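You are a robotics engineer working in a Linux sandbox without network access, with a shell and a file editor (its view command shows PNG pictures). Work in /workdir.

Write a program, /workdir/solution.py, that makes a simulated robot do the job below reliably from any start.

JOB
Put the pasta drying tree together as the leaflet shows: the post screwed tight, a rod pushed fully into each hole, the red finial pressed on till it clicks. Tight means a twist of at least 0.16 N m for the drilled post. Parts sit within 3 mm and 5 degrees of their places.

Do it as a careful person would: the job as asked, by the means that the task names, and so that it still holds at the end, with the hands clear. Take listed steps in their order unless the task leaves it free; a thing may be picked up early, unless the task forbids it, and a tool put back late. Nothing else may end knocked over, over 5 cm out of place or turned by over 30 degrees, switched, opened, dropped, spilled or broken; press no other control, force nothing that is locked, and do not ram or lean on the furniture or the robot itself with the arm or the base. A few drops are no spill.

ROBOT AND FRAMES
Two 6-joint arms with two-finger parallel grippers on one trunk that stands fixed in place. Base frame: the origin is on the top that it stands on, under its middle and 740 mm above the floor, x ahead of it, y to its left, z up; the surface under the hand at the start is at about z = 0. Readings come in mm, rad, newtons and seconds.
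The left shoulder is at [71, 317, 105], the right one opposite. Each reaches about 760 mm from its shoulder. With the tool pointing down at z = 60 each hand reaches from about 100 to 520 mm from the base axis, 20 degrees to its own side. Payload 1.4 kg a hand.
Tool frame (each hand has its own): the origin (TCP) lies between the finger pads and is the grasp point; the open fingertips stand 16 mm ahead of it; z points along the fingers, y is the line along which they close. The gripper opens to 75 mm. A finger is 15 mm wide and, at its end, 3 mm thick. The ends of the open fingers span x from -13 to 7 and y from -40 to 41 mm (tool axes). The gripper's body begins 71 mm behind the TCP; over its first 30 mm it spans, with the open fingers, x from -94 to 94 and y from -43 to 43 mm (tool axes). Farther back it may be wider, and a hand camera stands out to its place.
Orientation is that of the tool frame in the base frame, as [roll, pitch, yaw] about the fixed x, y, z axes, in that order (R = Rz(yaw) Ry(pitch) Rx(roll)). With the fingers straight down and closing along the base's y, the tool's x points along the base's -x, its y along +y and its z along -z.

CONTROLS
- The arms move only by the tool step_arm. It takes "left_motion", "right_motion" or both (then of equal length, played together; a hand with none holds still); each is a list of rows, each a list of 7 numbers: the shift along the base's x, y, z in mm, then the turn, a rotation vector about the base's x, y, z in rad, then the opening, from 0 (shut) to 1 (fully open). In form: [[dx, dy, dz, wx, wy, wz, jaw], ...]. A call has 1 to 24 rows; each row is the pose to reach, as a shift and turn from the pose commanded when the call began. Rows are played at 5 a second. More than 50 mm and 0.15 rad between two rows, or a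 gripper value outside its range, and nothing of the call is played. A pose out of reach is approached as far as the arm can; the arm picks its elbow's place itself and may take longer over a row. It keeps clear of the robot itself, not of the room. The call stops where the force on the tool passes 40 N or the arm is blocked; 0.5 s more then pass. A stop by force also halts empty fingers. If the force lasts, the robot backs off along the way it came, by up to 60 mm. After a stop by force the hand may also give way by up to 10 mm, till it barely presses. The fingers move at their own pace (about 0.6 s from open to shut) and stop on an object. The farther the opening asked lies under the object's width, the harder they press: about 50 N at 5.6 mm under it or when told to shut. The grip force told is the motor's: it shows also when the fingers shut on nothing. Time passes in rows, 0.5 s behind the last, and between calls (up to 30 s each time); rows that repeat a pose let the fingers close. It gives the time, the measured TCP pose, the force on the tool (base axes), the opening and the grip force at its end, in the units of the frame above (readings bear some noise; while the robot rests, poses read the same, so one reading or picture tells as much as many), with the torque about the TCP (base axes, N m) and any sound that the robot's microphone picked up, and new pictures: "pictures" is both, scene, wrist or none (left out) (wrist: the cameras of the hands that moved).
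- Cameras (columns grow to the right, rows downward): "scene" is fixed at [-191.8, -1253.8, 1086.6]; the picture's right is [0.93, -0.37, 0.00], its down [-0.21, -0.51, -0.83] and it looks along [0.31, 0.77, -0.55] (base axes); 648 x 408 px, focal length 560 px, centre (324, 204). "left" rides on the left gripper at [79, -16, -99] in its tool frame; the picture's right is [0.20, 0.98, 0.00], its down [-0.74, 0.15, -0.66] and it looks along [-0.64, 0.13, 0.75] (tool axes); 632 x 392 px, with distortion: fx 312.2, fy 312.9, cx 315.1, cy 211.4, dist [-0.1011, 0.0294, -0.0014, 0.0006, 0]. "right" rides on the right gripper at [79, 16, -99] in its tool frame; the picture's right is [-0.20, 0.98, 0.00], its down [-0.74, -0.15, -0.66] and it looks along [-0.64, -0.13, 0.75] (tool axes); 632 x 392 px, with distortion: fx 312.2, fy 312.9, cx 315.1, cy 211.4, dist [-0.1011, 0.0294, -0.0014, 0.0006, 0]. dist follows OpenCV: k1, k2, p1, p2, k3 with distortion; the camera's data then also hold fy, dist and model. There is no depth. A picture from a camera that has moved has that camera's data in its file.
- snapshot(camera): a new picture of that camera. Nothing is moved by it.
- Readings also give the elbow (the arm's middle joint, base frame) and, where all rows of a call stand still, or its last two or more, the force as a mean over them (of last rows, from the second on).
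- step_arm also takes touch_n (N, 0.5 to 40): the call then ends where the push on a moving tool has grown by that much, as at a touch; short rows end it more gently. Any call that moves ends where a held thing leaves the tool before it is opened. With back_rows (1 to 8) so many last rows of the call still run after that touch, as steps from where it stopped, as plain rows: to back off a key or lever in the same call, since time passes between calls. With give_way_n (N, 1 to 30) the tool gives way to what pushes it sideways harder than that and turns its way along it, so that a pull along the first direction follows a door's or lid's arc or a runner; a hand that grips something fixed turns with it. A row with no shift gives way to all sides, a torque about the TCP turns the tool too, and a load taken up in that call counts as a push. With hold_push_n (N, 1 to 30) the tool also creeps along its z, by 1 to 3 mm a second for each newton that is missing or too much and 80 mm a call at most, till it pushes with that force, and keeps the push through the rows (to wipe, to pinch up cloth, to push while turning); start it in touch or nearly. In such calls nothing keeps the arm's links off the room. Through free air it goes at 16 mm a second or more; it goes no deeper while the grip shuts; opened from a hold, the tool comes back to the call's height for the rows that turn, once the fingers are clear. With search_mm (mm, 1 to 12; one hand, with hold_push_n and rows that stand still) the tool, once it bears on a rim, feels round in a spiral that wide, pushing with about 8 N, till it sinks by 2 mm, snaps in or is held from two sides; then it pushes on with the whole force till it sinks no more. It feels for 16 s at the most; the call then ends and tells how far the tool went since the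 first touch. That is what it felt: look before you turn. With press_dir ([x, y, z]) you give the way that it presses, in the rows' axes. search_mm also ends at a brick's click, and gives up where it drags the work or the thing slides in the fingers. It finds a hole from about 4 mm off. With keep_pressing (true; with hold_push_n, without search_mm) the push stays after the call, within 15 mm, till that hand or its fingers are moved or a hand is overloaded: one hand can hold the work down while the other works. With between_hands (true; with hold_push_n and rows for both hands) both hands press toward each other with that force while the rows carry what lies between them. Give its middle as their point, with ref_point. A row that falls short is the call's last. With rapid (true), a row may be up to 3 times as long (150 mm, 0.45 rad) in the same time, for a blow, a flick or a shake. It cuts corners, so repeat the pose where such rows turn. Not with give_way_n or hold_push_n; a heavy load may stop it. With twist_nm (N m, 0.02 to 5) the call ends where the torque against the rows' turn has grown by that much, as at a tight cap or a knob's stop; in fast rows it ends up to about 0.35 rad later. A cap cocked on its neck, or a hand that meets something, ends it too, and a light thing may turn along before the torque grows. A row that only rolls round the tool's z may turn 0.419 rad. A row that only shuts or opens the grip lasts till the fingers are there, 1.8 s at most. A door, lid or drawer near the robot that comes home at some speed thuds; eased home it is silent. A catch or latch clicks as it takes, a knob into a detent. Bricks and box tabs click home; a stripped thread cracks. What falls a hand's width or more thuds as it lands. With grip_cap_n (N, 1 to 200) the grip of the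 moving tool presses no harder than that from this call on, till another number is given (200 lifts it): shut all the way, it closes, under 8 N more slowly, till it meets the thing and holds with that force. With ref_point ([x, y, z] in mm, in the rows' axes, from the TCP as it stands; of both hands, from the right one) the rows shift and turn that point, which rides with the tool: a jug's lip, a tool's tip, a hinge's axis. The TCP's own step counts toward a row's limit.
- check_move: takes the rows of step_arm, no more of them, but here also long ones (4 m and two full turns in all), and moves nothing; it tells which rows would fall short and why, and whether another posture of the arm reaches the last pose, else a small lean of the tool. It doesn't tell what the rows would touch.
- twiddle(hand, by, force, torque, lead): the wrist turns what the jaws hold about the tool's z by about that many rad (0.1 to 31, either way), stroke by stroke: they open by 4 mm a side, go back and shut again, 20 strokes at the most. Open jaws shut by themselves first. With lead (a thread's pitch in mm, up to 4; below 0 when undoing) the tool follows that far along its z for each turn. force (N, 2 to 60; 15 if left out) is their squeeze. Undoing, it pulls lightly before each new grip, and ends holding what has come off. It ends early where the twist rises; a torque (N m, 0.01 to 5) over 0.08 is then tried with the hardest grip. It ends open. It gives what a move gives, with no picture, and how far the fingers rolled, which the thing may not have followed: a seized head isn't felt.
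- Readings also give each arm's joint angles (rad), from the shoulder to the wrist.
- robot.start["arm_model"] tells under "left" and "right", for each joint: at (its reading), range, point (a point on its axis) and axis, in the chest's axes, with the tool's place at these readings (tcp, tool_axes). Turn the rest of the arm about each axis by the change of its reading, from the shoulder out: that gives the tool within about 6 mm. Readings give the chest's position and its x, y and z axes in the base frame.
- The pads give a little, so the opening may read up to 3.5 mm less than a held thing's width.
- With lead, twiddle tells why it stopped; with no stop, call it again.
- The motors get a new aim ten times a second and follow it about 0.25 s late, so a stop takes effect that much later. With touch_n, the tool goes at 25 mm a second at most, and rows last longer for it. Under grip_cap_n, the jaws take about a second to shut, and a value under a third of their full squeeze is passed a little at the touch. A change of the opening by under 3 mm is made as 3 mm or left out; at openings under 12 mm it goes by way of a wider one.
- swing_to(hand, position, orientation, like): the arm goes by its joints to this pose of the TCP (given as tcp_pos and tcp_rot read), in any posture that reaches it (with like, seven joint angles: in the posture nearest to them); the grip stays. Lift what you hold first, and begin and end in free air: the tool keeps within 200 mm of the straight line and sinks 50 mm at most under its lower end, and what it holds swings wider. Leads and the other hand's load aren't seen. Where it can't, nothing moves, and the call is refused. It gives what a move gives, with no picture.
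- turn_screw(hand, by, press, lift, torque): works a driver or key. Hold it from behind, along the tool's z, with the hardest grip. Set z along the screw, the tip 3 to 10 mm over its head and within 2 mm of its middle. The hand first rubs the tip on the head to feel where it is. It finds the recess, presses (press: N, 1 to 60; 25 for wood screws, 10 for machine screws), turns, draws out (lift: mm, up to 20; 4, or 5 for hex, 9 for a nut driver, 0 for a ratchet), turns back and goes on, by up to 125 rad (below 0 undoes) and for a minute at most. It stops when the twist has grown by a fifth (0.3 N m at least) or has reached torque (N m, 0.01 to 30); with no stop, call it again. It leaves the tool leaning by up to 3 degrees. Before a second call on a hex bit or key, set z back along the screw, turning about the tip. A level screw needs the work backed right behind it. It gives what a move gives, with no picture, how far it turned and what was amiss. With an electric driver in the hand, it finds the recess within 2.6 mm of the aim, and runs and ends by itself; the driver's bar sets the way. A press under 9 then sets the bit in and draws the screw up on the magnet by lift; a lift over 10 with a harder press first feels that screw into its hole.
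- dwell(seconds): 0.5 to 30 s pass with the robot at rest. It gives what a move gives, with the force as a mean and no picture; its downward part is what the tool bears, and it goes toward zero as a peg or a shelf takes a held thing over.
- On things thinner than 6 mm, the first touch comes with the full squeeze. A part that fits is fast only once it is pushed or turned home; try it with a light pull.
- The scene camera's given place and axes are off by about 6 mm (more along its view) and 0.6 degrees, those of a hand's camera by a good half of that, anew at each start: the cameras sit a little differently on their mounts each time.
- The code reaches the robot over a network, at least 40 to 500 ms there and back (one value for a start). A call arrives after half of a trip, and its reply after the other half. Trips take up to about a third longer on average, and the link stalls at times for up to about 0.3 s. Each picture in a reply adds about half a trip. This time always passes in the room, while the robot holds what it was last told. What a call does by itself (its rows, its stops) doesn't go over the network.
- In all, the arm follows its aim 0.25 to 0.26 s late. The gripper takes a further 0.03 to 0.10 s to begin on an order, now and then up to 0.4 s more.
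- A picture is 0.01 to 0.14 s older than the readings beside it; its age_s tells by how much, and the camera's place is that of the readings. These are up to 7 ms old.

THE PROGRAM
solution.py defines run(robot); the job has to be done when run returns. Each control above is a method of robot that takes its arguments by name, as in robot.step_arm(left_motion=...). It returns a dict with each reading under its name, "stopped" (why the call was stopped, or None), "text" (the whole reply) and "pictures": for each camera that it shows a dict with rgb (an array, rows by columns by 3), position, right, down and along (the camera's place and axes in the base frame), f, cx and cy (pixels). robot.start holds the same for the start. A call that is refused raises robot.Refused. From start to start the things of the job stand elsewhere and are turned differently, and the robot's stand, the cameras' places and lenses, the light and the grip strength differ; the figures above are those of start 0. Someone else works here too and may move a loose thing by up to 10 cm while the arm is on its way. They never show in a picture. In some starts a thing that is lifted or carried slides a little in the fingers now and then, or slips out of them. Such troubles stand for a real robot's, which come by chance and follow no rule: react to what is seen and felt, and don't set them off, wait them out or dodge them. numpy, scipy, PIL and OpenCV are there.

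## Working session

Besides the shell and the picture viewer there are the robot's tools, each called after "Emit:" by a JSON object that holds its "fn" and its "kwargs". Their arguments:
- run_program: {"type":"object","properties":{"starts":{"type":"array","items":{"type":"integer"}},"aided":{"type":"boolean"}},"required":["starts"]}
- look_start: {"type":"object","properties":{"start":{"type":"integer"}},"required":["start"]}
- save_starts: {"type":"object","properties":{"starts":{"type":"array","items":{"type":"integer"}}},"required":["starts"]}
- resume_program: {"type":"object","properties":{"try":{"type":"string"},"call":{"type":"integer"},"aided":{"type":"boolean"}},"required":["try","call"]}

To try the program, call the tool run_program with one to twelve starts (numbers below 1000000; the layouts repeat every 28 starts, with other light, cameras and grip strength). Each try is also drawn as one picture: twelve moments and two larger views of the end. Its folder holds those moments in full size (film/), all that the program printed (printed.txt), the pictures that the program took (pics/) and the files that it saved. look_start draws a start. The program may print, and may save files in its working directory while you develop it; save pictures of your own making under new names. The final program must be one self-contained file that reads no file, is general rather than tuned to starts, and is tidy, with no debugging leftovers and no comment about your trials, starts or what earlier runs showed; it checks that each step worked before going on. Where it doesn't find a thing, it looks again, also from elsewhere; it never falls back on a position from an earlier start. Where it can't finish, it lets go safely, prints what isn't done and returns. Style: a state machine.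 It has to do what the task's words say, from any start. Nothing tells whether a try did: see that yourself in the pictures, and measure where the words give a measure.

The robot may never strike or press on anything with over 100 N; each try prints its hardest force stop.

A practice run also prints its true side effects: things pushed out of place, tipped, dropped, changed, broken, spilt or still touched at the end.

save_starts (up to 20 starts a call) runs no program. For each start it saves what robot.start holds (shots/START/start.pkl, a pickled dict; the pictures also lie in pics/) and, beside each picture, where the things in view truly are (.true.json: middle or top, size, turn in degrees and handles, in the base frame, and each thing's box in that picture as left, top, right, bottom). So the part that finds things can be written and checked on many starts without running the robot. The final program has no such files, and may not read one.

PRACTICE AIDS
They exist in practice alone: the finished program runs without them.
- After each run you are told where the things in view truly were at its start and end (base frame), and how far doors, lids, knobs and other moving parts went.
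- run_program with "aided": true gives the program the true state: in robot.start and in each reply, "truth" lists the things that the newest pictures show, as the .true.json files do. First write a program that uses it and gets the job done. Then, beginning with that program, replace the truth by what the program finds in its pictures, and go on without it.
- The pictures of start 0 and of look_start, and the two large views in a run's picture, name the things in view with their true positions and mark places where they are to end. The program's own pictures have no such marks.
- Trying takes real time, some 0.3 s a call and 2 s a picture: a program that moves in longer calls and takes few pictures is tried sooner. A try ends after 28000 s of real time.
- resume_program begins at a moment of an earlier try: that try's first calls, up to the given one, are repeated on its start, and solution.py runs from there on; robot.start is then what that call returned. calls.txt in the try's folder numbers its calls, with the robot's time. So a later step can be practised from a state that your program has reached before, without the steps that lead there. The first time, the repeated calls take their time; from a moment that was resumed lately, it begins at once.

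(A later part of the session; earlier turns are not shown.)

```bash
cd /workdir && cat src/g_hands.py src/h_tree.py
```

```text
# ------------------------------------------------------- what the hands can do

ASIDE = {h: np.array([0.7 * SIDE[h], -0.45, 0.15, 1.15, 0, 0]) for h in HANDS}
TABLE_SPOTS = np.array([[x, y, 15] for x in (140, 350, 560) for y in range(-660, 700, 220) if (x, y) != (140, 0)], float)

# A way to take a part: how much it is disliked, the tool's pose in the part's axes,
# the step back in tool axes from which the hand comes, and the opening with which it comes.
Grasp = collections.namedtuple("Grasp", "cost T back jaw")


def crosswise(along, around, pitch, depth):
    """A tool pose across a cylinder, in the cylinder's axes; the camera is towards its lower end.

    The tool points the way around, dips by pitch towards that end, and has the axis depth ahead of its TCP."""
    z = level(around)
    return backed(pose(np.column_stack([-EZ, np.cross(EZ, z), z]) @ rot(EY * pitch), EZ * along), depth)


def elevation(out):
    return np.arcsin(out[2])


def nearer_hand(point):
    return min(HANDS, key=lambda hand: norm(point - ARM_BASE[hand]))


class Hands:
    """Planned moves, looks and grasps."""

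    def __init__(self, robot):
        self.rig = Rig(robot)
        self.arms, self.world = self.rig.arms, World(self.rig)

    def carrier(self, part):
        return next((hand for hand in HANDS if self.arms[hand].part is part), None)

    def go(self, hand, q, jaw=None, oust=True, **allow):
        """Moves through free air; with oust, the other hand makes way if it must and can."""
        if q is None:
            raise Trouble(f"the {hand} arm can't reach")
        self.withdraw(hand)
        allow["width"] = max(self.arms[hand].width, jaw or 0)
        other, path = OTHER[hand], None
        if oust and (other not in self.rig.touching or self.arms[other].jaw):
            if self.world.gaps(hand, q, **allow) >= min(25, self.world.gaps(hand, q, other=NOTHING, **allow)):
                path = self.world.route(hand, q, 300, **allow)
            if path is None:
                self.go(other, ASIDE[other], oust=False)
        if path is None:
            path = self.world.route(hand, q, 2000, **allow)
        self.rig.follow(hand, path, 0.75 if self.arms[hand].part is POST else 1.0, jaw)

    def stand_aside(self, hand):
        if abs(self.arms[hand].q - ASIDE[hand]).max() > 0.1:
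            self.go(hand, ASIDE[hand])

    def slide(self, hand, T, pace=0.4, **options):
        self.rig.follow(hand, self.world.straight(hand, self.arms[hand].pose, T, spare=0.0), pace, **options)

    def look(self, hand):
        view = self.rig.look(hand)
        view.screens = self.world.screens(hand)
        return view

    def look_at(self, hand, points, distance, dislike, touch=()):
        self.withdraw(hand)
        self.go(hand, self.world.viewpoint(hand, points, distance, dislike, touch), None if self.arms[hand].part else OPEN, False)
        return self.look(hand)

    def search(self, finder, near):
        """Looks over the table, ever farther from a place, till finder makes something of the views."""
        spots = TABLE_SPOTS + self.world.random.normal(0, 30, TABLE_SPOTS.shape) * [1, 1, 0]
        spots = [near * [1, 1, 0]] * 3 + sorted(spots, key=lambda spot: norm(spot - near))
        free = [hand for hand in HANDS if hand not in self.rig.touching and not self.arms[hand].part]
        views = []
        for i, spot in enumerate(spots):
            hand = min(free, key=lambda h: norm(spot - ARM_BASE[h]))
            if OTHER[hand] in free:
                self.stand_aside(OTHER[hand])
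            out = unit(EZ + 0.45 * level(2.1 * i))
            q = self.world.viewpoint(hand, spot + 70 * ring(5), 300, lambda o: 2 * angle(o, out))
            if q is not None:
                self.go(hand, q, OPEN)
                views.append(self.look(hand))
            if views and i in (2, 7, 14, len(spots) - 1):
                found = finder(views)
                if found:
                    return found
        raise Trouble("a part is nowhere to be seen")

    def close_on(self, hand, part, T, grasp):
        """Advances from the step back to a pose and grips there."""
        arm = self.arms[hand]
        arm.grasp = grasp
        self.rig.touching.add(hand)
        self.slide(hand, T, 0.3)
        self.rig.set_jaw(hand, 0)
        if not arm.holds(part):
            raise Trouble(f"the {hand} hand missed the {part.name}")

    def let_go(self, hand):
        arm = self.arms[hand]
        self.rig.set_jaw(hand, arm.grasp.jaw if arm.grasp else OPEN)
        arm.carry()

    def leave(self, hand, grasp):
        """Lets go of a part that its seat now bears; grasp tells the way out."""
        arm = self.arms[hand]
        arm.carry()
        arm.grasp = grasp
        self.rig.relax(hand)
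        self.let_go(hand)

    def withdraw(self, hand):
        """Backs out of a grasp, turning a little if the straight way is shut."""
        arm = self.arms[hand]
        if arm.grasp is None:
            return
        clear, ways = arm.pose @ pose(p=arm.grasp.back), []
        for size in np.linspace(0, 0.4, 80):
            turn = self.world.random.normal(0, size, 3) * [1, 0.6, 0.3]
            path = self.world.straight(hand, arm.pose, clear @ pose(rot(turn)), spare=0.0)
            if path is not None:
                gap = self.world.gaps(hand, path, held=NOTHING, touch=["table", "post", "rod"], floor=0).min()
                ways.append((min(gap, 6) - 10 * norm(turn), path))
        self.rig.follow(hand, max(ways, key=lambda way: way[0], default=(0, None))[1], 0.5, rest=0)
        arm.grasp = None
        self.rig.touching.discard(hand)

    def plan_pick(self, hand, part, T, grasps, neighbours):
        """The best liked grasp that a hand can make on a lying part, with its fingers clear of the neighbours."""
        best = None
        for grasp in sorted(grasps, key=lambda g: g.cost):
            if best and best.cost <= grasp.cost:
                break
            allow = dict(width=grasp.jaw, held=NOTHING, other=NOTHING, touch=["table", "loose " + part.name])
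            path = self.world.approach(hand, T @ grasp.T, grasp.back, 6, 0.05, floor=0, **allow)
            if path is not None:
                centres, radii = arm_spheres(hand, path, grasp.jaw)
                cost = grasp.cost + max(0, 3 - (capsule_gaps(centres, neighbours) - radii).min()) / 2
                cost += max(0, 12 - self.world.gaps(hand, path, floor=25, **allow).min()) / 3 + 20 * max(0, 0.1 - slack(path).min())
                best = min(best or grasp._replace(cost=cost), grasp._replace(cost=cost), key=lambda g: g.cost)
        return best

    def pick(self, hand, seen, part, grasp):
        """Takes up a lying part, after fitting it to a last look from close by."""
        arm = self.arms[hand]
        self.go(hand, self.world.reach(hand, seen.T @ grasp.T @ pose(p=grasp.back), 0.0), grasp.jaw, floor=35)
        self.world.things.pop("loose " + part.name, None)
        fit_together([seen, trusted(self.look(hand))], (8, 4, 2))
        if not seen.plain(0.6, 16):
            raise Trouble(f"the {part.name} isn't where it was")
        self.close_on(hand, part, seen.T @ grasp.T, grasp)
        arm.carry(part, part.centred(inv(arm.pose) @ seen.T))
        arm.grasp = grasp._replace(back=(grasp.back + 60 * self.world.up @ arm.pose[:3, :3]) / 2)
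        self.withdraw(hand)
        if not arm.holds(part):
            raise Trouble(f"the {part.name} didn't come along")

    def meetings(self, giver, grasps):
        """Random pairs of a pose of the giving hand and a grasp that the other hand can reach, the easiest first."""
        world, taker, arm = self.world, OTHER[giver], self.arms[giver]
        tools = random_turns(world.random, 100000)
        tools[:, :3, 3] = world.random.uniform([140, -420, 90], [520, 420, 460], (len(tools), 3))
        given = ik_all(giver, tools)
        easy = np.flatnonzero(world.within(giver, tools, given, 0.15))[:6000]
        easy = easy[world.gaps(giver, given[easy], OPEN, other=NOTHING) > 20].repeat(60)
        tools, given, choice = tools[easy], given[easy], world.random.integers(len(grasps), size=len(easy))
        targets = tools @ arm.grip @ np.array([grasp.T for grasp in grasps])[choice]
        taken = ik_all(taker, targets)
        cost = sum(np.maximum(0, 0.4 - slack(q)) + 0.15 * q[:, 4] ** 2 for q in (given, taken))
        cost += 0.05 * abs((given - arm.q) * JOINT_COST).max(1) + tools[:, 2, 3] / 200 + abs(tools[:, 1, 3]) / 600
        cost += np.array([grasp.cost for grasp in grasps])[choice]
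        easy = np.flatnonzero(world.within(taker, targets, taken, 0.15))
        return [(tools[i], grasps[choice[i]]) for i in easy[np.argsort(cost[easy])]]

    def plan_meeting(self, giver, offer):
        """Where the other hand can take a part over, by one of the grasps that offer() draws at random."""
        world, taker, arm = self.world, OTHER[giver], self.arms[giver]

        def room(grasp):
            gaps = [tool_gap(giver, arm.width + eased, arm.grip @ grasp.T @ pose(p=t * grasp.back), width)
                    for eased, t, width in ((0, 0, arm.width), (14, 0, arm.width), (0, 0, grasp.jaw), (0, 0.5, grasp.jaw), (0, 1, grasp.jaw))]
            return min(gaps)

        offers = [(grasp, room(grasp)) for grasp in (offer() for _ in range(600))]
        grasps = [grasp._replace(cost=grasp.cost + max(0, 6 - gap) / 6) for grasp, gap in offers if gap > 1]
        for tool, grasp in self.meetings(giver, grasps) if grasps else ():
            giving = world.approach(giver, tool, -55 * EZ, 15, width=OPEN, held=NOTHING, other=NOTHING)
            taking = world.approach(taker, tool @ arm.grip @ grasp.T, grasp.back, 20, width=grasp.jaw, other=NOTHING)
            if giving is not None and taking is not None:
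                palm = world.body(giver, giving[-1], arm.width, NOTHING)[:FIRST_FINGER_BALL]
                if world.gaps(taker, taking, grasp.jaw, other=palm).min() > 18:
                    return giving[-1], taking[0], grasp
        raise Trouble("the hands find no place to meet")

    def hand_over(self, giver, offer):
        given, waiting, grasp = self.plan_meeting(giver, offer)
        taker = OTHER[giver]
        giving, taking = self.arms[giver], self.arms[taker]
        part = giving.part
        self.go(giver, given)
        self.go(taker, waiting, grasp.jaw, False)
        seen = self.in_hand(giver)
        fit_together([seen, trusted(self.look(giver))], (10, 6, 3, 2))
        theirs = loose(self.look(giver))
        seen = Body(part, seen.T if seen.plain() else giving.pose @ giving.grip, seen.spread / 2, seen.about, carrier=theirs)
        fit_together([seen, theirs, trusted(self.look(taker))], (8, 5, 3, 2, 1.5))
        if not seen.plain():
            raise Trouble(f"the {part.name} isn't seen in the {giver} hand")
        self.rig.touching.add(giver)
        self.close_on(taker, part, seen.T @ grasp.T, grasp)
        taking.carry(part, part.centred(inv(taking.pose) @ seen.T))
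        giving.carry()
        taking.grasp, giving.grasp = None, Grasp(0, None, -55 * EZ, part.width + 16)
        self.let_go(giver)
        self.withdraw(giver)
        self.rig.touching.clear()
        if not taking.holds(part):
            raise Trouble(f"the {part.name} was lost between the hands")

    def enter(self, hand, measure, sunk):
        """Pecks at a seat till the carried part has sunk that far into it; returns what measure told last.

        measure() tells the tool pose that puts the part on the seat's mouth, the way out, and the part's end in tool axes."""
        arm = self.arms[hand]
        arm.bias = np.zeros(6)

        def offset():
            mouth, out, end = told = measure()
            off = apply(arm.pose, end) - apply(mouth, end)
            #: say('  off', _n(self.rig), across(off, out), 'depth', -off @ out)
            return told, across(off, out), -off @ out

        mouth, out, end = measure()
        for _ in range(10):
            self.rig.creep(hand, shifted(mouth, 4 * out), out, end)
            (mouth, out, end), aside, depth = offset()
            if norm(aside) > 1.8:
                continue
            self.rig.touching.add(hand)
            arm.grasp = Grasp(0, None, 25 * out @ arm.pose[:3, :3], arm.width + 25)
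            self.rig.press(hand, out * (depth - 4) - aside / 2, [-2.5 * out], end)
            for drag in (2.0, 3.0, None):
                told, aside, depth = offset()
                if depth > sunk and norm(aside) < 2.5:
                    return told
                if drag is None or norm(aside) > 5:
                    break
                self.rig.press(hand, np.zeros(3), [-unit(aside) * drag, np.zeros(3)], end)
            self.withdraw(hand)
        raise Trouble(f"the {arm.part.name} doesn't find its seat")

    def in_hand(self, hand):
        """The carried part as a body that may have slid between the pads."""
        arm = self.arms[hand]
        if not arm.holds(arm.part):
            raise Trouble(f"the {arm.part.name} has slipped out")
        spread = [4, 0.8, 4, 0.08 if arm.part is FINIAL else 0.012, 0.08, 0.03]
        return Body(arm.part, arm.pose @ arm.grip, spread, inv(arm.grip)[:3, 3], pinched=arm.part is ROD)

    def lay_down(self, hand, avoid):
        """Sets the carried part on the table, as flat as the grip allows and clear of these capsules."""
        world, arm, options = self.world, self.arms[hand], []
        for _ in range(4000):
            T = pose(tool_axes(*world.random.uniform([-2, 0, -2.4], [2, 1.5, 2.4])), world.random.uniform([150, -450, 0], [400, 450, 0]))
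            T = shifted(T, -world.up * (world.height(apply(T, arm.held[:, :3])) - arm.held[:, 3]).min())
            if world.reach(hand, T) is not None and capsule_gaps(apply(T, arm.held[:, :3]), avoid).min() > 45:
                options.append((world.height(apply(T, arm.held[:, :3])).mean() + abs(T[1, 3]) / 20, T))
        for _, T in sorted(options, key=lambda option: option[0]):
            back = 70 * world.up @ T[:3, :3]
            path = world.approach(hand, T, back, other=NOTHING, touch=["table"], floor=25)
            if path is not None:
                self.go(hand, path[0])
                self.rig.touching.add(hand)
                arm.grasp = Grasp(0, None, back, arm.width + 20)
                self.slide(hand, T, 0.15)
                self.let_go(hand)
                return self.withdraw(hand)
        raise Trouble(f"no place to lay the {arm.part.name} down")


# ----------------------------------------------------------- working the tree

CROWN = pose(p=EZ * (POST_LENGTH + COLLAR_END))
POST_DEPTH, POST_BACK, POST_JAW = 4.0, -55 * EZ, 66.0
ROD_SLANT, LONG_TAIL, ROD_JAW, FINIAL_JAW = 12 * DEG, 64.0, 34.0, 58.0
HARDEST_PUSH, HOLDER_SHARE, TREE_WEIGHT = 34.0, 0.78, 5.0


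def lengthwise(around, tail=42.0):
    """The grasp for pushing a rod: nearly along it, with that much of its upper end between the fingers."""
    T = pose(rot(EZ * around), EZ * (ROD_LENGTH / 2 - tail)) @ FLIP @ pose(rot(-EY * ROD_SLANT)) @ pose(p=6 * EX)
    return Grasp(0.0, T, (tail + 30) * T[2, :3], ROD_JAW + 6)


def on_finial(around, pitch, skew=0.0):
    return Grasp(0.0, crosswise(0, around, pitch, 8) @ pose(rot(EZ * skew)) @ pose(p=2 * EX), -50 * EZ, FINIAL_JAW)


def on_post(post, height, yaw, pitch):
    """A tool pose round the standing post; yaw is the tool's heading in the base frame."""
    return post @ crosswise(height, yaw - heading(post[:3, 0]), pitch, POST_DEPTH)


def tree_things(post, filled):
    return {"post": POST.capsules(post), "rods": [c for k in range(filled) for c in ROD.capsules(post @ seated_rod(k))]}


class TreeWork(Hands):
    """Seeing, holding and turning the tree. The hand nearer to it is the holder, the other the pusher.

    filled counts the rods that are home; proud is how far the next one stands out, once it sticks in its hole."""

    def __init__(self, robot):
        super().__init__(robot)
        self.post, self.tight, self.filled, self.proud, self.crowned = None, False, 0, None, False
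        self.holder, self.pusher = HANDS

    def stood_up(self, post):
        return turned(post, turn_onto(post[:3, 2], self.world.up), apply(post, EZ * 150))

    def place_tree(self, post):
        post = self.stood_up(post)
        self.post = shifted(post, self.world.up * (FOOT_HEIGHT - self.world.height(post[:3, 3])))
        self.world.things.update(tree_things(self.post, self.filled))
        self.world.things["rod"] = [] if self.proud is None else ROD.capsules(self.post @ seated_rod(self.filled, self.proud))
        self.world.things["finial"] = FINIAL.capsules(self.post @ CROWN @ pose(p=8 * EZ)) if self.crowned else []

    def tree_bodies(self, turn=0.08):
        """The tree as bodies to fit, the post first."""
        post = Body(drilled(range(self.filled, HOLES)) if self.tight else POST, self.post, [4, 4, 3, 0.008, 0.008, turn], EZ * 150)
        rods = [Body(ROD, self.post @ seated_rod(k), [0.3, 0.3, 0.7, 0.008, 0.008, 0], -EZ * 60, carrier=post)
                for k in range(self.filled)]
        foot = Body(FOOT, self.post, [0.3, 0.3, 0.3 if self.tight else 5, 0, 0, 0], carrier=post)
        return [post, foot] + rods

    def see_tree(self, *views, swing=0.0):
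        """Corrects the tree's place, and its turn by as much as swing."""
        bodies = self.tree_bodies(0.0 if swing else 0.08)[:2 if swing else None]
        fit_together(bodies + [trusted(*views)], (12, 6, 3, 2, 1.5))
        if not bodies[0].plain(0.35 if swing else 0.55):
            raise Trouble("the tree isn't where it was")
        if swing:
            self.place_tree(with_holes(views, bodies[0].T, self.filled, swing)[1])
            return self.see_tree(*views)
        self.place_tree(bodies[0].T)
        return bodies

    def swing_path(self, hand, T):
        """The way to another pose for a hand whose open fingers are round the post; None if there is none."""
        arm = self.arms[hand]
        if arm.grasp is None or norm(apply(inv(self.post), arm.pose[:3, 3])[:2]) > 20:
            return None
        path = self.world.straight(hand, arm.pose, T, EZ * POST_DEPTH)
        return None if path is None or self.world.gaps(hand, path, touch=["post"], floor=25).min() < 4 else path

    def grip_post(self, hand, height, yaw, pitch):
        T = on_post(self.post, height, yaw, pitch)
        swing = self.swing_path(hand, T)
        if swing is None:
            self.go(hand, self.world.reach(hand, T @ pose(p=POST_BACK), 0.02), POST_JAW, floor=25)
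        else:
            self.rig.follow(hand, swing, 0.9)
        self.see_tree(self.look(hand))
        self.close_on(hand, POST, on_post(self.post, height, yaw, pitch), Grasp(0, None, POST_BACK, POST_JAW))

    def plan_stroke(self, hand, wanted, drift, watched=False):
        """The grip from which a hand can draw the post aside by drift and turn it the farthest, clockwise above 0.

        Unless it watches, the other hand stands aside. Returns the angle and the grip's height, yaw and pitch, or None."""
        world, way, plans = self.world, np.copysign(1, wanted), []
        yaws = heading(self.post[:3, 3] - ARM_BASE[hand]) + way * np.arange(1.7, -1.71, -0.1)
        mate = self.arms[OTHER[hand]]
        other = world.body(mate.hand, mate.q if watched else ASIDE[mate.hand], mate.width, NOTHING) + [0, 0, 0, 15]
        allow = dict(width=POST_JAW, held=NOTHING, other=other, touch=["post"], floor=25)
        for height, pitch in itertools.product((180, 225, 264), (0.1, 0.35, 0.6)):
            poses = [on_post(self.post, height, yaw, pitch) for yaw in yaws]
            qs = [None if world.reach(hand, shifted(T, drift), 0.1) is None else world.reach(hand, T, 0.1) for T in poses] + [None]
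            for first, T in enumerate(poses):
                last = first
                while qs[last] is not None and (last - first - 1) / 10 < abs(wanted):
                    things = tree_things(self.post @ pose(rot(EZ * (yaws[last] - yaws[first]))), self.filled)
                    if (last - first) % 3 == 0 and world.gaps(hand, qs[last], things=things, **allow) < 6:
                        break
                    last += 1
                if last > first:
                    turn = min(abs(wanted), (last - first - 1) / 10)
                    worth = turn - height / 3000 - pitch / 5 - 0.03 * max(q[4] ** 2 for q in qs[first:last])
                    plans.append((worth, way * turn, height, yaws[first], pitch))
        for _, turn, *place in sorted(plans, reverse=True):
            T = on_post(self.post, *place)
            if world.approach(hand, T, POST_BACK, 6, **allow) is not None or self.swing_path(hand, T) is not None:
                return turn, place
        return None

    def best_stroke(self, wanted, drift):
        """The empty hand that can make the most of a stroke, by preference the holder, and its plan."""
        plans = {hand: self.plan_stroke(hand, wanted, drift) for hand in HANDS if not self.arms[hand].part}
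        if not any(plans.values()):
            raise Trouble("no room to turn the post")
        hand = max((h for h in plans if plans[h]), key=lambda h: abs(plans[h][0]) + 0.3 * (h == self.holder))
        return hand, plans[hand]

    def stroke(self, hand, plan, press, drift):
        """Turns the post while pressing it down and drawing it aside by drift."""
        arm, (turn, place) = self.arms[hand], plan
        self.grip_post(hand, *place)
        start, up = arm.pose, self.world.up
        poses = [shifted(turned(start, rot(-up * turn * t), apply(start, EZ * POST_DEPTH)), t * drift)
                 for t in np.linspace(0, 1, 5 + int(abs(turn) / 0.1))]
        self.rig.follow(hand, ik_all(hand, np.array(poses)), 0.3 if drift.any() else 0.8, push=(-up * press, EZ * POST_DEPTH))
        self.rig.lean({hand: (ik(hand, shifted(arm.pose, up * ((start - arm.pose)[:3, 3] @ up))), np.zeros(3), np.zeros(3))})
        self.place_tree(arm.pose @ inv(start) @ self.post)
        self.let_go(hand)

    def shift_tree(self, turn, drift):
        """Turns and slides the tree by one stroke, with most of its weight taken off the foot."""
        hand, plan = self.best_stroke(turn, drift)
        self.stand_aside(OTHER[hand])
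        self.stroke(hand, plan, 1 - TREE_WEIGHT - self.filled * ROD.weight, drift)
        self.see_tree(self.look(hand), swing=0.15 + 0.2 * abs(plan[0]))

    def plan_push(self, post, grip):
        """The strongest way to push a rod into the next hole.

        Returns the force that it allows, the holder's height, yaw and pitch, and the rod's turn about itself."""
        world, k = self.world, self.filled
        hole, things = post @ hole_frame(k), tree_things(post, k)
        out, holds, pushes = hole[:3, 2], [], []
        back = (LONG_TAIL + 26) * grip[:3, 2]
        for around in np.arange(0, 360, 15) * DEG:
            T = post @ seated_rod(k) @ pose(rot(EZ * around)) @ inv(grip)
            path = world.approach(self.pusher, T, back, 8, 0.1, width=ROD_JAW, held=NOTHING, other=NOTHING, things=things, floor=35)
            if path is not None:
                force = min(world.strength(self.pusher, q, -out, grip[:3, 3]) for q in path[1:])
                pushes.append((force, 3 * slack(path).min(), path, around))
        for yaw, (rise, pitch) in itertools.product(np.arange(-100, 101, 10) * DEG + heading(out),
                                                    [(12, 0.0), (16, 0.17), (20, 0.35)] if pushes else []):
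            place = min(hole_mouth(k)[2] + rise, POST_LENGTH - 9), yaw, pitch
            T = on_post(post, *place)
            path = world.approach(self.holder, T, POST_BACK, 3, 0.1, width=POST_JAW, held=NOTHING, other=NOTHING,
                                  things=tree_things(post, k + 1), touch=["post"], floor=25)
            if path is not None:
                force = world.strength(self.holder, path[-1], out, apply(inv(T), hole[:3, 3])) / HOLDER_SHARE
                force = min(force, 22 / max(abs(out @ level(yaw)), 0.1))
                holds.append((force, 3 * slack(path).min(), world.body(self.holder, path[-1], POST_JAW, NOTHING), place))

        def worth(pair):
            return min(pair[0][0], pair[1][0], HARDEST_PUSH) + sum(0.03 * force + ease for force, ease, _, _ in pair)

        for push, hold in sorted(itertools.product(pushes, holds), key=worth, reverse=True)[:60]:
            if world.gaps(self.pusher, push[2], ROD_JAW, NOTHING, hold[2], floor=0, things={}).min() > 12:
                return min(push[0], hold[0], HARDEST_PUSH), hold[3], push[3]
        return 0.0, None, None

    def plan_crown(self, hand, grip):
        """The easiest tool pose that puts the finial in its place with this grip; None if there is none."""
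        world, plans = self.world, []
        for turn in np.arange(0, 360, 10) * DEG:
            T = self.post @ CROWN @ pose(rot(EZ * turn)) @ inv(grip)
            paths = [world.approach(hand, T, back, 8, 0.1, width=FINIAL_JAW, held=NOTHING, other=NOTHING, touch=["post"])
                     for back in (40 * world.up @ T[:3, :3], -40 * EZ)]
            if all(path is not None for path in paths):
                plans.append((min(slack(np.vstack(paths)).min(), 0.4) - 0.2 * abs(paths[0][0, 4]), T))
        return max(plans, key=lambda plan: plan[0], default=(0, None))[1]

    def plan_press(self, top):
        """The strongest way to press down on a point with shut fingertips: force, hand, tool axes and fingertip."""
        world, plans, hull = self.world, [], np.vstack(finger_hulls(0)[:2])
        for hand, yaw, pitch, roll in itertools.product(HANDS, np.arange(-1.3, 1.31, 0.1), np.arange(0.6, 1.5, 0.08), np.arange(-2, 2.1, 0.2)):
            axes = tool_axes(heading(top - ARM_BASE[hand]) + yaw, pitch, roll)
            tip = hull[(hull @ axes[2] + hull[:, 2] / 20).argmin()]
            T = pose(axes, top - axes @ tip)
            q = world.reach(hand, T, 0.1) if tip[2] > 0 else None
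            if q is not None:
                plans.append((world.strength(hand, q, -world.up, tip), hand, T, tip))
        for force, hand, T, tip in sorted(plans, key=lambda plan: -plan[0]):
            if world.approach(hand, T, 25 * world.up @ T[:3, :3], 12, width=20, other=NOTHING, touch=["finial"]) is not None:
                return min(force, HARDEST_PUSH), hand, T[:3, :3], tip
        raise Trouble("the finial's top is out of reach")
```

```bash
cd /workdir && cat src/a_geom.py src/c_motion.py src/f_world.py
```

```text
import collections
import contextlib
import copy
import itertools

import cv2
import numpy as np
from scipy import ndimage
from scipy.sparse.csgraph import dijkstra
from scipy.spatial.distance import cdist
from scipy.spatial.transform import Rotation

# ---------------------------------------------------------------- geometry

EX, EY, EZ = np.eye(3)
DEG = np.pi / 180
norm, inv = np.linalg.norm, np.linalg.inv


def unit(v):
    v = np.asarray(v, float)
    return v / np.maximum(norm(v, axis=-1, keepdims=True), 1e-12)


def rot(v):
    return Rotation.from_rotvec(v).as_matrix()


def rotvec(R):
    return Rotation.from_matrix(R).as_rotvec()


def wrap(a):
    return (a + np.pi) % (2 * np.pi) - np.pi


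def heading(v):
    return np.arctan2(v[1], v[0])


def level(a):
    return np.array([np.cos(a), np.sin(a), 0.0])


def angle(a, b):
    return np.arctan2(norm(np.cross(a, b)), np.dot(a, b))


def across(v, axis):
    return v - axis * (v @ axis)


def turn_onto(a, b):
    """The least rotation that takes direction a to direction b."""
    return rot(unit(np.cross(a, b)) * angle(a, b))


def pose(R=None, p=None):
    T = np.eye(4)
    if R is not None:
        T[:3, :3] = R
    if p is not None:
        T[:3, 3] = p
    return T


def apply(T, p):
    return np.asarray(p, float) @ T[:3, :3].T + T[:3, 3]


def shifted(T, d):
    return pose(p=d) @ T


def turned(T, R, about):
    return pose(R, about - R @ about) @ T


def backed(T, distance):
    return T @ pose(p=-EZ * distance)


def frame_along(z):
    """Right-handed axes whose third one is z; the second points up unless z is steep."""
    z = unit(z)
    x = unit(np.cross(EZ if abs(z[2]) < 0.8 else EY, z))
    return np.column_stack([x, np.cross(z, x), z])


def tool_axes(yaw, pitch, roll=0.0):
    """Tool pointing down, tipped forward by pitch towards the heading yaw."""
    return rot(EZ * yaw) @ rot(-EY * pitch) @ np.diag([-1.0, 1, -1]) @ rot(EZ * roll)


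def random_turns(random, count):
    """That many poses at the origin, turned every way."""
    poses = np.tile(np.eye(4), (count, 1, 1))
    poses[:, :3, :3] = Rotation.from_quat(random.normal(size=(count, 4))).as_matrix()
    return poses


def capsule(a, b, radius):
    return np.r_[a, b, radius].astype(float)


def moved_capsule(T, c):
    return capsule(apply(T, c[:3]), apply(T, c[3:6]), c[6])


def capsule_gaps(points, capsules):
    """Distance of each point from the nearest capsule."""
    gaps = np.full(points.shape[:-1], 1e4)
    for c in capsules:
        d, way = points - c[:3], c[3:6] - c[:3]
        t = np.clip(d @ way / max(way @ way, 1e-9), 0, 1)
        gaps = np.minimum(gaps, norm(d - t[..., None] * way, axis=-1) - c[6])
    return gaps


def hidden(eye, points, capsules):
    """Which points lie in or behind one of the capsules."""
    capsules = np.reshape(capsules, (-1, 7))
    sight, start, way = points - eye, capsules[:, :3] - eye, capsules[:, 3:6] - capsules[:, :3]
    ss, sa, sw = (sight ** 2).sum(-1, keepdims=True), sight @ start.T, sight @ way.T
    aa, aw, ww = (start ** 2).sum(1), (start * way).sum(1), (way ** 2).sum(1) + 1e-9
    t = np.clip((sa * sw - aw * ss) / (ss * ww - sw ** 2 + 1e-9), 0, 1)
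    s = np.clip((sa + t * sw) / ss, 0, 1)
    t = np.clip((s * sw - aw) / ww, 0, 1)
    return (s * s * ss + aa + t * t * ww + 2 * (t * aw - s * sa - s * t * sw) < capsules[:, 6] ** 2).any(-1)


# -------------------------------------------------------------- kinematics

HANDS = ("left", "right")
OTHER = {"left": "right", "right": "left"}
SIDE = {"left": 1.0, "right": -1.0}
ARM_BASE = {h: np.array([60.0, 300.0 * SIDE[h], 105.0]) for h in HANDS}
JOINT_AXIS = (2, 1, 1, 1, 2, 0)
LINKS = np.array([[20, 0, 0], [0, 0, 264], [245, 0, 60], [74, 0, 0], [0, 0, 0], [166.3, 0, -44]])
WRIST = np.array([-44, 0, -166.3, 1])
TOOL_ZERO = np.array([[0.0, 0, 1], [0, 1, 0], [-1, 0, 0]])
Q_LOW = np.array([-2.55, -1.535, -1.535, -1.535, -1.535, -2.059])
Q_HIGH = np.array([2.55, 2.059, 1.483, 1.535, 1.535, 2.059])


def chain(hand, q):
    """Joint origins (n, 7, 3) and link axes (n, 7, 3, 3); the last ones are the tool's."""
    q = np.atleast_2d(q)
    n = len(q)
    points, frames = np.empty((n, 7, 3)), np.empty((n, 7, 3, 3))
    points[:, 0] = ARM_BASE[hand]
    R = np.eye(3)
    cos, sin = np.cos(q), np.sin(q)
    for j, k in enumerate(JOINT_AXIS):
        a, b = (k + 1) % 3, (k + 2) % 3
        step = np.zeros((n, 3, 3))
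        step[:, k, k] = 1
        step[:, a, a] = step[:, b, b] = cos[:, j]
        step[:, b, a], step[:, a, b] = sin[:, j], -sin[:, j]
        R = R @ step
        frames[:, j] = R
        points[:, j + 1] = points[:, j] + R @ LINKS[j]
    frames[:, 6] = R @ TOOL_ZERO
    return points, frames


def fk(hand, q):
    points, frames = chain(hand, q)
    return pose(frames[0, 6], points[0, 6])


def ik_all(hand, T):
    """Joint angles for any number of tool poses, whatever the joint limits; NaN for those too far off."""
    w = T[..., :3, :] @ WRIST - ARM_BASE[hand]
    q1 = np.arctan2(w[..., 1], w[..., 0])
    c, s, M = np.cos(q1)[..., None], np.sin(q1)[..., None], T[..., :3, :3] @ TOOL_ZERO.T
    ahead, aside = c * M[..., 0, :] + s * M[..., 1, :], c * M[..., 1, :] - s * M[..., 0, :]
    pitch = np.arctan2(-M[..., 2, 0], ahead[..., 0])
    x = np.hypot(w[..., 0], w[..., 1]) - 20 - 74 * np.cos(pitch)
    z = w[..., 2] + 74 * np.sin(pitch)
    upper, fore = 264.0, np.hypot(245, 60)
    bend = (x * x + z * z - upper ** 2 - fore ** 2) / (2 * upper * fore)
    bend = np.arccos(np.where(abs(bend) > 0.985, np.nan, bend))
    q2 = np.arctan2(x, z) - np.arctan2(fore * np.sin(bend), upper + fore * np.cos(bend))
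    q3 = bend - np.arctan2(245, 60)
    return np.array([q1, q2, q3, wrap(pitch - q2 - q3), np.arcsin(aside[..., 0] * (1 - 1e-12)),
                     np.arctan2(-aside[..., 2], aside[..., 1])]).T


def ik(hand, T):
    q = ik_all(hand, T)
    return None if np.isnan(q[2]) else q


def slack(q):
    """How far the nearest joint is from its end."""
    return np.minimum(q - Q_LOW, Q_HIGH - q).min(-1)


def joints_read(hand, reply):
    a, s = reply[hand + "_joint angles"], SIDE[hand]
    return np.array([-s * a[0], a[1], a[3] - np.pi / 2, a[4], s * (a[5] - np.pi / 2), -s * a[6]])


def jacobian(hand, q):
    points, frames = chain(hand, q)
    axes = np.array([frames[0, j, :, k] for j, k in enumerate(JOINT_AXIS)])
    return np.vstack([np.cross(axes, points[0, 6] - points[0, :6]).T, axes.T])


def pose_read(hand, reply):
    return pose(Rotation.from_euler("xyz", reply[hand + "_tcp_rot"]).as_matrix(), reply[hand + "_tcp_pos"])


# -------------------------------------------------------- keeping arms clear

def body_spheres():
    """Spheres round an arm's links as rows of link, centre in the link's axes, radius."""
    rows = [(1, 0, 0, z, 48) for z in (60, 110, 160, 210, 264)]
    rows += [(2, x, 0, 60, 44) for x in (10, 60, 110, 160, 205, 245)]
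    rows += [(3, 35, 0, 10, 44), (3, 74, 0, 62, 44), (3, 74, 0, 0, 42), (5, 40, 0, 0, 38)]
    rows += [(6, -44, y, -82, 29) for y in (-25, 0, 25)]
    rows += [(6, x, y, -82, 13) for x in (-83, -5) for y in (-31, -10, 10, 31)]
    rows += [(6, x, 0, z, r) for x, z, r in ((0, -118, 11), (20, -116, 12), (40, -113, 14), (60, -110, 16))]
    return np.array(rows, float)


BODY = body_spheres()
FINGER = np.array([[3, 2, 13, 4], [-6, 2, 13, 4], [-1, 3, 4, 5], [-12, 3, 4, 5], [-8, 6, -8, 8], [-20, 6, -8, 8],
                   [-14, 9, -24, 11], [-29, 9, -24, 11], [-19, 13, -41, 15], [-40, 11, -40, 14],
                   [-27, 17, -58, 18], [-52, 15, -62, 19]], float)
CAMERA_BALL = np.array([84.0, 16, -105, 22])
NOTHING = np.zeros((0, 4))
FOREARM_MIDDLE, FIRST_TOOL_BALL, FIRST_FINGER_BALL = 8, 15, len(BODY) + 1


def tool_spheres(hand, width):
    fingers = [(FINGER + [0, width / 2, 0, 0]) * [1, s, 1, 1] for s in (-1, 1)]
    return np.vstack([CAMERA_BALL * [1, -SIDE[hand], 1, 1], *fingers])


def arm_spheres(hand, q, width, held=()):
    """Centres (n, m, 3) and radii (m) of the spheres round an arm and what it holds."""
    extra = np.vstack([tool_spheres(hand, width), np.reshape(held, (-1, 4))])
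    balls = np.vstack([BODY, np.c_[np.full(len(extra), 6), extra]])
    link = balls[:, 0].astype(int)
    points, frames = chain(hand, q)
    return points[:, link] + np.einsum("nmij,mj->nmi", frames[:, link], balls[:, 1:4]), balls[:, 4]


def tool_gap(hand, width, T, other_width):
    """The clearance between a hand's gripper and the other one, whose pose T is given in the first one's axes."""
    mine, theirs = (np.vstack([BODY[FIRST_TOOL_BALL:, 1:], tool_spheres(h, w)]) for h, w in ((hand, width), (OTHER[hand], other_width)))
    return (cdist(mine[:, :3], apply(T, theirs[:, :3])) - mine[:, 3:] - theirs[:, 3]).min()


def beads(c):
    """Spheres along a capsule."""
    count = int(norm(c[3:6] - c[:3]) / (1.5 * c[6])) + 2
    return np.c_[np.linspace(c[:3], c[3:6], count), np.full(count, c[6] + 1)]


FIXTURES = [capsule([-10, 0, 0], [-10, 0, 900], 35), capsule([-10, 0, 0], [-10, 0, 40], 65)] + \
           [capsule(ARM_BASE[h] * [1, 1, 0], ARM_BASE[h], 62) for h in HANDS]


# -------------------------------------------------------------------- motion

class Trouble(Exception):
    """A step did not work out."""


class Arm:
    def __init__(self, hand, reply):
        self.hand, self.model = hand, ArmModel(hand)
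        self.command = pose_read(hand, reply)
        self.jaw = float(np.clip(reply[hand + "_grip_width"], 0, OPEN))
        self.part, self.grip, self.held, self.grasp = None, None, NOTHING, None
        self.bias = np.zeros(6)
        self.read(reply, True)

    def carry(self, part=None, grip=None):
        """Notes the part that the hand carries, and its pose in tool axes."""
        self.part, self.grip = part, grip
        self.held = beads(moved_capsule(grip, part.solid)) if part else NOTHING

    def holds(self, part):
        return self.jaw == 0 and abs(self.width - part.width) < 2.3 + part.width / 10

    def load(self, q):
        if not self.part:
            return np.zeros(6)
        return joint_torques(self.hand, q, -EZ * self.part.weight, self.held[:, :3].mean(0))

    def read(self, reply, free):
        """Takes in a reply; in free air, a lag well beyond the friction means the command lies elsewhere."""
        self.motors = motor_angles(self.hand, reply)
        self.width = reply[self.hand + "_grip_width"]
        load = self.load(self.motors)
        rest = self.motors - load / STIFFNESS
        self.aim = ik(self.hand, self.command)
        if self.aim is None:
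            self.aim, self.command = rest, fk(self.hand, rest)
        lag = self.aim - rest
        band = stiction(self.hand, self.motors, load if free else load - lag * STIFFNESS)
        if free:
            self.aim = rest + np.clip(lag, -band - 0.012, band + 0.012)
            self.command = fk(self.hand, self.aim)
        self.way = np.clip(lag / band, -1, 1)
        self.strain = np.zeros(6) if free else (self.way * band - lag) * STIFFNESS
        self.q = self.motors + self.model.error(self.motors, self.way, load + self.strain)
        self.pose = fk(self.hand, self.q)

    def aim_for(self, q, way, push=None):
        """The motor command that brings the joints to the true angles q when they arrive going this way.

        push is a force for the tool to exert there, and the point in tool axes at which it does."""
        load = self.load(q) - (0 if push is None else joint_torques(self.hand, q, *push))
        return q - self.model.error(q, way, load) - load / STIFFNESS + stiction(self.hand, q, load) * way


def paced(hand, aims, pace):
    """Resamples a path of motor commands into rows that keep within a row's limits."""
    fine = np.vstack([np.linspace(a, b, 8, endpoint=False) for a, b in zip(aims, aims[1:])] + [aims[-1:]])
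    points, frames = chain(hand, fine)
    turns = Rotation.from_matrix(frames[1:, 6] @ frames[:-1, 6].transpose(0, 2, 1)).magnitude()
    cost = np.max([norm(np.diff(points[:, 6], axis=0), axis=1) / 42, turns / 0.135,
                   abs(np.diff(fine, axis=0)).max(1) / 0.2], 0) / pace
    total = np.r_[0, np.cumsum(cost + 1e-9)]
    steps = np.ones(int(total[-1]) + 1) if total[-1] < 1 else np.r_[0.5, np.ones(int(total[-1])), 0.5]
    marks = np.cumsum(steps) / steps.sum() * total[-1]
    return np.column_stack([np.interp(marks, total, fine[:, j]) for j in range(6)])


class Rig:
    """Both arms and their cameras, in true poses."""

    def __init__(self, robot):
        self.robot = robot
        self.arms = {h: Arm(h, robot.start) for h in HANDS}
        self.touching, self.jolted = set(), set()
        self.reply = robot.start

    def take(self, reply):
        self.reply = reply
        for hand, arm in self.arms.items():
            arm.read(reply, hand not in self.touching)

    def play(self, aims, jaws=None, rest=1, **options):
        """Plays rows of motor commands for one or both hands."""
        count = max(len(rows) for rows in aims.values()) + rest
        poses, openings = {}, {}
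        for hand, rows in aims.items():
            poses[hand] = [fk(hand, rows[min(i, len(rows) - 1)]) for i in range(count)]
            wanted = np.atleast_1d((jaws or {}).get(hand, self.arms[hand].jaw))
            openings[hand] = [float(wanted[min(i, len(wanted) - 1)]) for i in range(count)]
        for part in np.array_split(np.arange(count), -(-count // 24)):
            motions = {}
            for hand in aims:
                start = self.arms[hand].command
                motions[hand + "_motion"] = [
                    np.r_[poses[hand][i][:3, 3] - start[:3, 3], rotvec(poses[hand][i][:3, :3] @ start[:3, :3].T),
                          np.clip(openings[hand][i] / OPEN, 0, 1)].tolist() for i in part]
            reply = self.robot.step_arm(**motions, **options)
            for hand in aims:
                self.arms[hand].command, self.arms[hand].jaw = poses[hand][part[-1]], openings[hand][part[-1]]
                if reply["stopped"]:
                    self.arms[hand].command = pose_read(hand, reply)
            self.take(reply)
            if reply["stopped"] or "out of reach" in reply["text"]:
                self.jolted.update(aims)
                #: say('  STOP', _n(self), extra(reply))
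                raise Trouble(f"a move ended early ({reply['stopped'] or 'out of reach'})")

    def rows(self, hand, path, pace=1.0, push=None):
        """Rows of motor commands along a path of true joint angles."""
        arm = self.arms[hand]
        aims, way, last = [arm.aim], arm.way, arm.q
        for q in path:
            way = np.clip(way + (q - last) / 0.002, -1, 1)
            aims.append(arm.aim_for(q, way, push))
            last = q
        return paced(hand, np.array(aims), pace)

    def follow(self, hand, path, pace=1.0, jaw=None, push=None, **options):
        if path is None or np.isnan(path).any():
            raise Trouble(f"the {hand} arm finds no way")
        self.play({hand: self.rows(hand, path, pace, push)}, None if jaw is None else {hand: jaw}, **options)

    def creep(self, hand, T, out, point):
        """Comes in to a pose with each joint going one way, so that it trails its command alike each time.

        That is repeated, with the miss taken off, till a point of the tool arrives on its line."""
        arm, goal = self.arms[hand], ik(hand, T)
        run = goal - ik(hand, shifted(T, 6 * out))
        way = np.where(run < 0, -1.0, 1.0)
        run = way * (np.maximum(abs(run), 0.008) + 2.2 * stiction(hand, goal, arm.load(goal)))
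        for _ in range(3):
            aim = arm.aim_for(goal, way) + arm.bias
            rows = [paced(hand, np.array([arm.aim, aim - run]), 0.4), aim - np.outer([1, 0.7, 0.45, 0.25, 0.1, 0], run)]
            self.play({hand: np.vstack(rows)})
            arm.bias = np.clip(arm.bias + 0.6 * (goal - arm.q), -0.02, 0.02)
            if norm(across(apply(arm.pose, point) - apply(T, point), out)) < 1.0:
                break

    def press(self, hand, step, forces, point):
        """Moves on by a short step, with the command as far ahead as it is now, and then adds each force in turn."""
        arm = self.arms[hand]
        aims = [arm.aim, arm.aim + ik(hand, shifted(arm.pose, step)) - arm.q]
        aims += [aims[1] + joint_torques(hand, arm.q, force, point) / STIFFNESS for force in forces]
        legs = [np.linspace(a, b, 4)[[1, 2, 3, 3]] for a, b in zip(aims, aims[1:]) if abs(b - a).max() > 1e-4]
        self.play({hand: np.vstack(legs)})

    def lean(self, pushes):
        """Has each hand exert a force: pushes holds its joint angles, the force and the point in tool axes."""
        aims = {h: self.arms[h].aim_for(q, np.zeros(6), push) for h, (q, *push) in pushes.items()}
        count = max(len(paced(h, np.array([self.arms[h].aim, aim]), 0.35)) for h, aim in aims.items())
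        self.play({h: np.linspace(self.arms[h].aim, aim, count + 2)[1:] for h, aim in aims.items()}, rest=3)

    def relax(self, *hands):
        self.lean({hand: (self.arms[hand].q, np.zeros(3), np.zeros(3)) for hand in hands})

    def shake_down(self, hand):
        """A dying wiggle leaves the joints in the middle of their friction, which tells where the command lies."""
        arm = self.arms[hand]
        self.touching.add(hand)
        band = stiction(hand, arm.q, arm.load(arm.q)) * [1, 1, -1, 1, -1, 1]
        self.play({hand: arm.aim + np.outer([2.4, -2, 1.7, -1.45, 1.2, -1, 0.8, -0.6, 0], band)})
        arm.command = fk(hand, arm.motors - arm.load(arm.q) / STIFFNESS)
        self.touching.discard(hand)
        self.jolted.discard(hand)
        self.take(self.reply)

    def set_jaw(self, hand, width):
        self.play({hand: [self.arms[hand].aim]}, {hand: width}, rest=2)
        return self.arms[hand].width

    def look(self, hand, margin=3):
        arm = self.arms[hand]
        picture = self.robot.snapshot(camera=hand)["pictures"][hand]
        view = View(picture, arm.pose @ arm.model.mount)
        for hull in finger_hulls(arm.width):
            view.hide(apply(arm.pose, hull), margin)
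        return view


# ------------------------------------------------------------- planning moves

LOW_THINGS = 45.0
JOINT_COST = np.array([2.0, 2, 1.5, 1.3, 1.3, 1.2])
COMMAND_LOW, COMMAND_HIGH = Q_LOW + [0.03, 0.03, 0.45, 0.03, 0.13, 0.03], Q_HIGH - [0.03, 0.03, 0.03, 0.03, 0.13, 0.03]


def clutter_spheres(points, heights):
    """Spheres round the clusters of spots that stand higher than the parts on the table."""
    points = points[(heights > LOW_THINGS + 25) & (norm(points[:, :2], axis=1) < 1000)]
    points = points[(cdist(points, points) < 35).sum(1) > 2]
    kept = points[np.unique(np.round(points / 35), axis=0, return_index=True)[1]]
    return np.c_[kept, np.full(len(kept), 28.0)]


class World:
    """The table and what stands on it, for keeping the arms clear of them and of each other."""

    def __init__(self, rig):
        self.rig, self.arms = rig, rig.arms
        self.up, self.base = EZ, np.zeros(3)
        self.things = {}
        self.clutter = NOTHING
        self.random = np.random.default_rng(0)

    def height(self, points):
        return (points - self.base) @ self.up

    def body(self, hand, q, width, held):
        centres, radii = arm_spheres(hand, q, width, held)
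        return np.c_[centres[0], radii]

    def gaps(self, hand, qs, width=None, held=None, other=None, touch=(), floor=LOW_THINGS, things=None):
        """The least clearance of each posture. The fingers and their load may meet the things named in touch."""
        arm = self.arms[hand]
        centres, radii = arm_spheres(hand, qs, arm.width if width is None else width, arm.held if held is None else held)
        gaps = self.height(centres) - floor
        if "table" in touch:
            gaps[:, FIRST_FINGER_BALL:] = 1e3
        for name, capsules in (self.things if things is None else things).items():
            part = slice(FIRST_FINGER_BALL if name in touch else None)
            gaps[:, part] = np.minimum(gaps[:, part], capsule_gaps(centres[:, part], capsules))
        gaps = np.minimum(gaps, capsule_gaps(centres, FIXTURES[:2]))
        tool = centres[:, FIRST_TOOL_BALL:]
        own = norm(tool[:, :, None] - centres[:, None, :FOREARM_MIDDLE], axis=-1) - radii[:FOREARM_MIDDLE]
        gaps[:, FIRST_TOOL_BALL:] = np.min([gaps[:, FIRST_TOOL_BALL:], capsule_gaps(tool, FIXTURES[2:]), own.min(-1)], 0)
        mate = self.arms[OTHER[hand]]
        balls = np.vstack([self.clutter, self.body(mate.hand, mate.q, mate.width, mate.held) if other is None else other])
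        if len(balls):
            gaps = np.minimum(gaps, (cdist(centres.reshape(-1, 3), balls[:, :3]) - balls[:, 3]).min(1).reshape(gaps.shape))
        return (gaps - radii).min(1)

    def route(self, hand, goal, attempts, margin=18.0, **allow):
        """A path of joint angles that keeps clear, or None. If need be, random branches grow from both ends till they meet."""
        ends = np.array([self.arms[hand].q, goal])
        tight = np.minimum(self.gaps(hand, ends, **allow) - 3, margin)
        if tight[1] < -6:
            return None

        def dense(a, b):
            return np.linspace(a, b, int(abs((b - a) * JOINT_COST).max() / 0.07) + 2)[1:]

        def free(qs):
            away = abs((qs[:, None] - ends) * JOINT_COST).max(2)
            wrist = chain(hand, qs * [0, 1, 1, 1, 1, 1])[0][:, 4, 0] - ARM_BASE[hand][0]
            return (wrist > 55) & (self.gaps(hand, qs, **allow) > np.minimum((tight + 20 * away).min(1), margin))

        def nearest(branches, q):
            return branches[norm((np.array([branch[-1] for branch in branches]) - q) * JOINT_COST, axis=1).argmin()]

        def shortened(stops):
            qs, path = np.vstack([dense(a, b) for a, b in zip(stops, stops[1:])]), stops[:1]
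            while len(qs):
                far = next((i for i in range(len(qs) - 1, 0, -3) if free(dense(path[-1], qs[i])).all()), 0)
                path, qs = path + list(dense(path[-1], qs[far])), qs[far + 1:]
            return np.array(path[1:])

        seeds = np.vstack([ends, np.c_[ends[:, :1], [HOME[1:]] * 2], ends - [0, 0.35, 0.3, 0, 0, 0]])
        sides, tip = [[[q]] for q in ends], goal
        for attempt in range(attempts):
            if tip is not None and free(dense(*(nearest(side, tip)[-1] for side in sides))).all():
                return shortened(nearest(sides[0], tip) + nearest(sides[1], tip)[::-1])
            target = self.random.normal(self.random.dirichlet(np.full(6, 0.3)) @ seeds, self.random.uniform(0, 0.2 + attempt ** 0.5 / 30))
            target = np.clip(target, Q_LOW + [0.2, 0.3, 0.6, 0.15, 0.3, 0.15], Q_HIGH - [0.2, 0.3, 0.15, 0.15, 0.3, 0.15])
            branch = nearest(sides[attempt % 2], target)
            qs = dense(branch[-1], target)
            count = np.r_[free(qs), False].argmin()
            tip = qs[count * 3 // 4] if count > 1 else None
            if tip is not None:
                sides[attempt % 2].append(branch + [tip])
        return None

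    def within(self, hand, T, q, spare):
        """Whether postures keep something to spare to every limit."""
        wrist = (T @ WRIST)[..., :2] - ARM_BASE[hand][:2]
        return (abs(q[..., 4]) < 1.41 - spare) & (q[..., 2] > 2 * spare - 1.1) & (norm(wrist, axis=-1) > 70) & \
            (slack(q) > spare) & (slack(q - self.arms[hand].model.offset) > spare)

    def reach(self, hand, T, spare=0.06, like=None):
        """Joint angles for a tool pose; None if it is out of reach."""
        q = ik(hand, T)
        return q if q is not None and self.within(hand, T, q, spare) and (like is None or abs(q - like).max() < 0.5) else None

    def straight(self, hand, A, B, about=(0, 0, 0), spare=0.02):
        """Joint angles that carry a point of the tool straight from pose A to pose B; None if out of reach."""
        turn, a, b = rotvec(B[:3, :3] @ A[:3, :3].T), apply(A, about), apply(B, about)
        path = []
        for t in np.linspace(0, 1, int(max(norm(b - a) / 12, norm(turn) / 0.06)) + 2)[1:]:
            q = self.reach(hand, shifted(turned(A, rot(t * turn), a), t * (b - a)), spare, path[-1] if path else None)
            if q is None:
                return None
            path.append(q)

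    def approach(self, hand, T, back, margin=5.0, spare=0.08, **allow):
        """Joint angles from a step back, given in tool axes, up to a pose; None unless they are in reach and clear."""
        path = []
        for t in (0, 1, 0.5):
            path.append(self.reach(hand, T @ pose(p=t * back), spare))
            if path[-1] is None:
                return None
        path = np.roll(path, -1, 0)
        return path if self.gaps(hand, path, **allow).min() > margin else None

    def strength(self, hand, q, way, point):
        """How hard a point of the tool can push this way, before the command lies too far off or out of range."""
        give = joint_torques(hand, q, way, point) / STIFFNESS
        shift, turn = np.split(jacobian(hand, q) @ give, 2)
        behind = shift - 80 * np.cross(turn, fk(hand, q)[:3, 2])
        offset = self.arms[hand].model.offset
        room = np.where(give > 0, COMMAND_HIGH - q + np.minimum(offset, 0), q - COMMAND_LOW - np.maximum(offset, 0))
        return min(55 / norm(behind), 80 / norm(shift), (room / np.maximum(abs(give), 1e-9)).min())

    def screens(self, hand):
        """What may stand between a hand's camera and the work: the other arm."""
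        arm = self.arms[OTHER[hand]]
        centres, radii = arm_spheres(arm.hand, arm.q, arm.width)
        return list(np.c_[centres[0], centres[0], radii])

    def viewpoint(self, hand, points, distance, dislike, touch=()):
        """A clear posture from which the camera sees the points; dislike rates the direction from them to it."""
        arm, count = self.arms[hand], 40000
        cameras = random_turns(self.random, count)
        out = -unit(np.einsum("nij,nj->ni", cameras[:, :3, :3], self.random.normal([0, -0.2, 1], [0.12, 0.08, 0], (count, 3))))
        far = 0.9 + self.random.exponential(0.3, count)
        cameras[:, :3, 3] = np.mean(points, 0) + out * distance * far[:, None]
        tools = cameras @ inv(arm.model.mount)
        qs = ik_all(hand, tools)
        cameras, out, far, qs = (a[self.within(hand, tools, qs, 0.1)] for a in (cameras, out, far, qs))
        seen = (points - cameras[:, None, :3, 3]) @ cameras[:, :3, :3]
        x, y = abs(seen[..., 0] / seen[..., 2]), seen[..., 1] / seen[..., 2]
        cut_off, behind_fingers = (x > 0.85) | (abs(y + 0.24) > 0.39), (x > 0.17) & (y > -0.2)
        cost = np.maximum(8 * cut_off, 3 * behind_fingers).mean(-1)
        cost += np.array([dislike(o) for o in out]) + 2 * far + 0.25 * abs((qs - arm.q) * JOINT_COST).max(1)
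        screens = self.screens(hand) + [c for name, capsules in self.things.items() if name not in touch for c in capsules]
        best, least = None, np.inf
        for i in np.argsort(cost):
            if cost[i] < least:
                total = cost[i] + 5 * hidden(cameras[i, :3, 3], points, screens).mean()
                if total < least and self.gaps(hand, qs[i], arm.width if arm.part else OPEN) > 22:
                    best, least = qs[i], total
        return best
```

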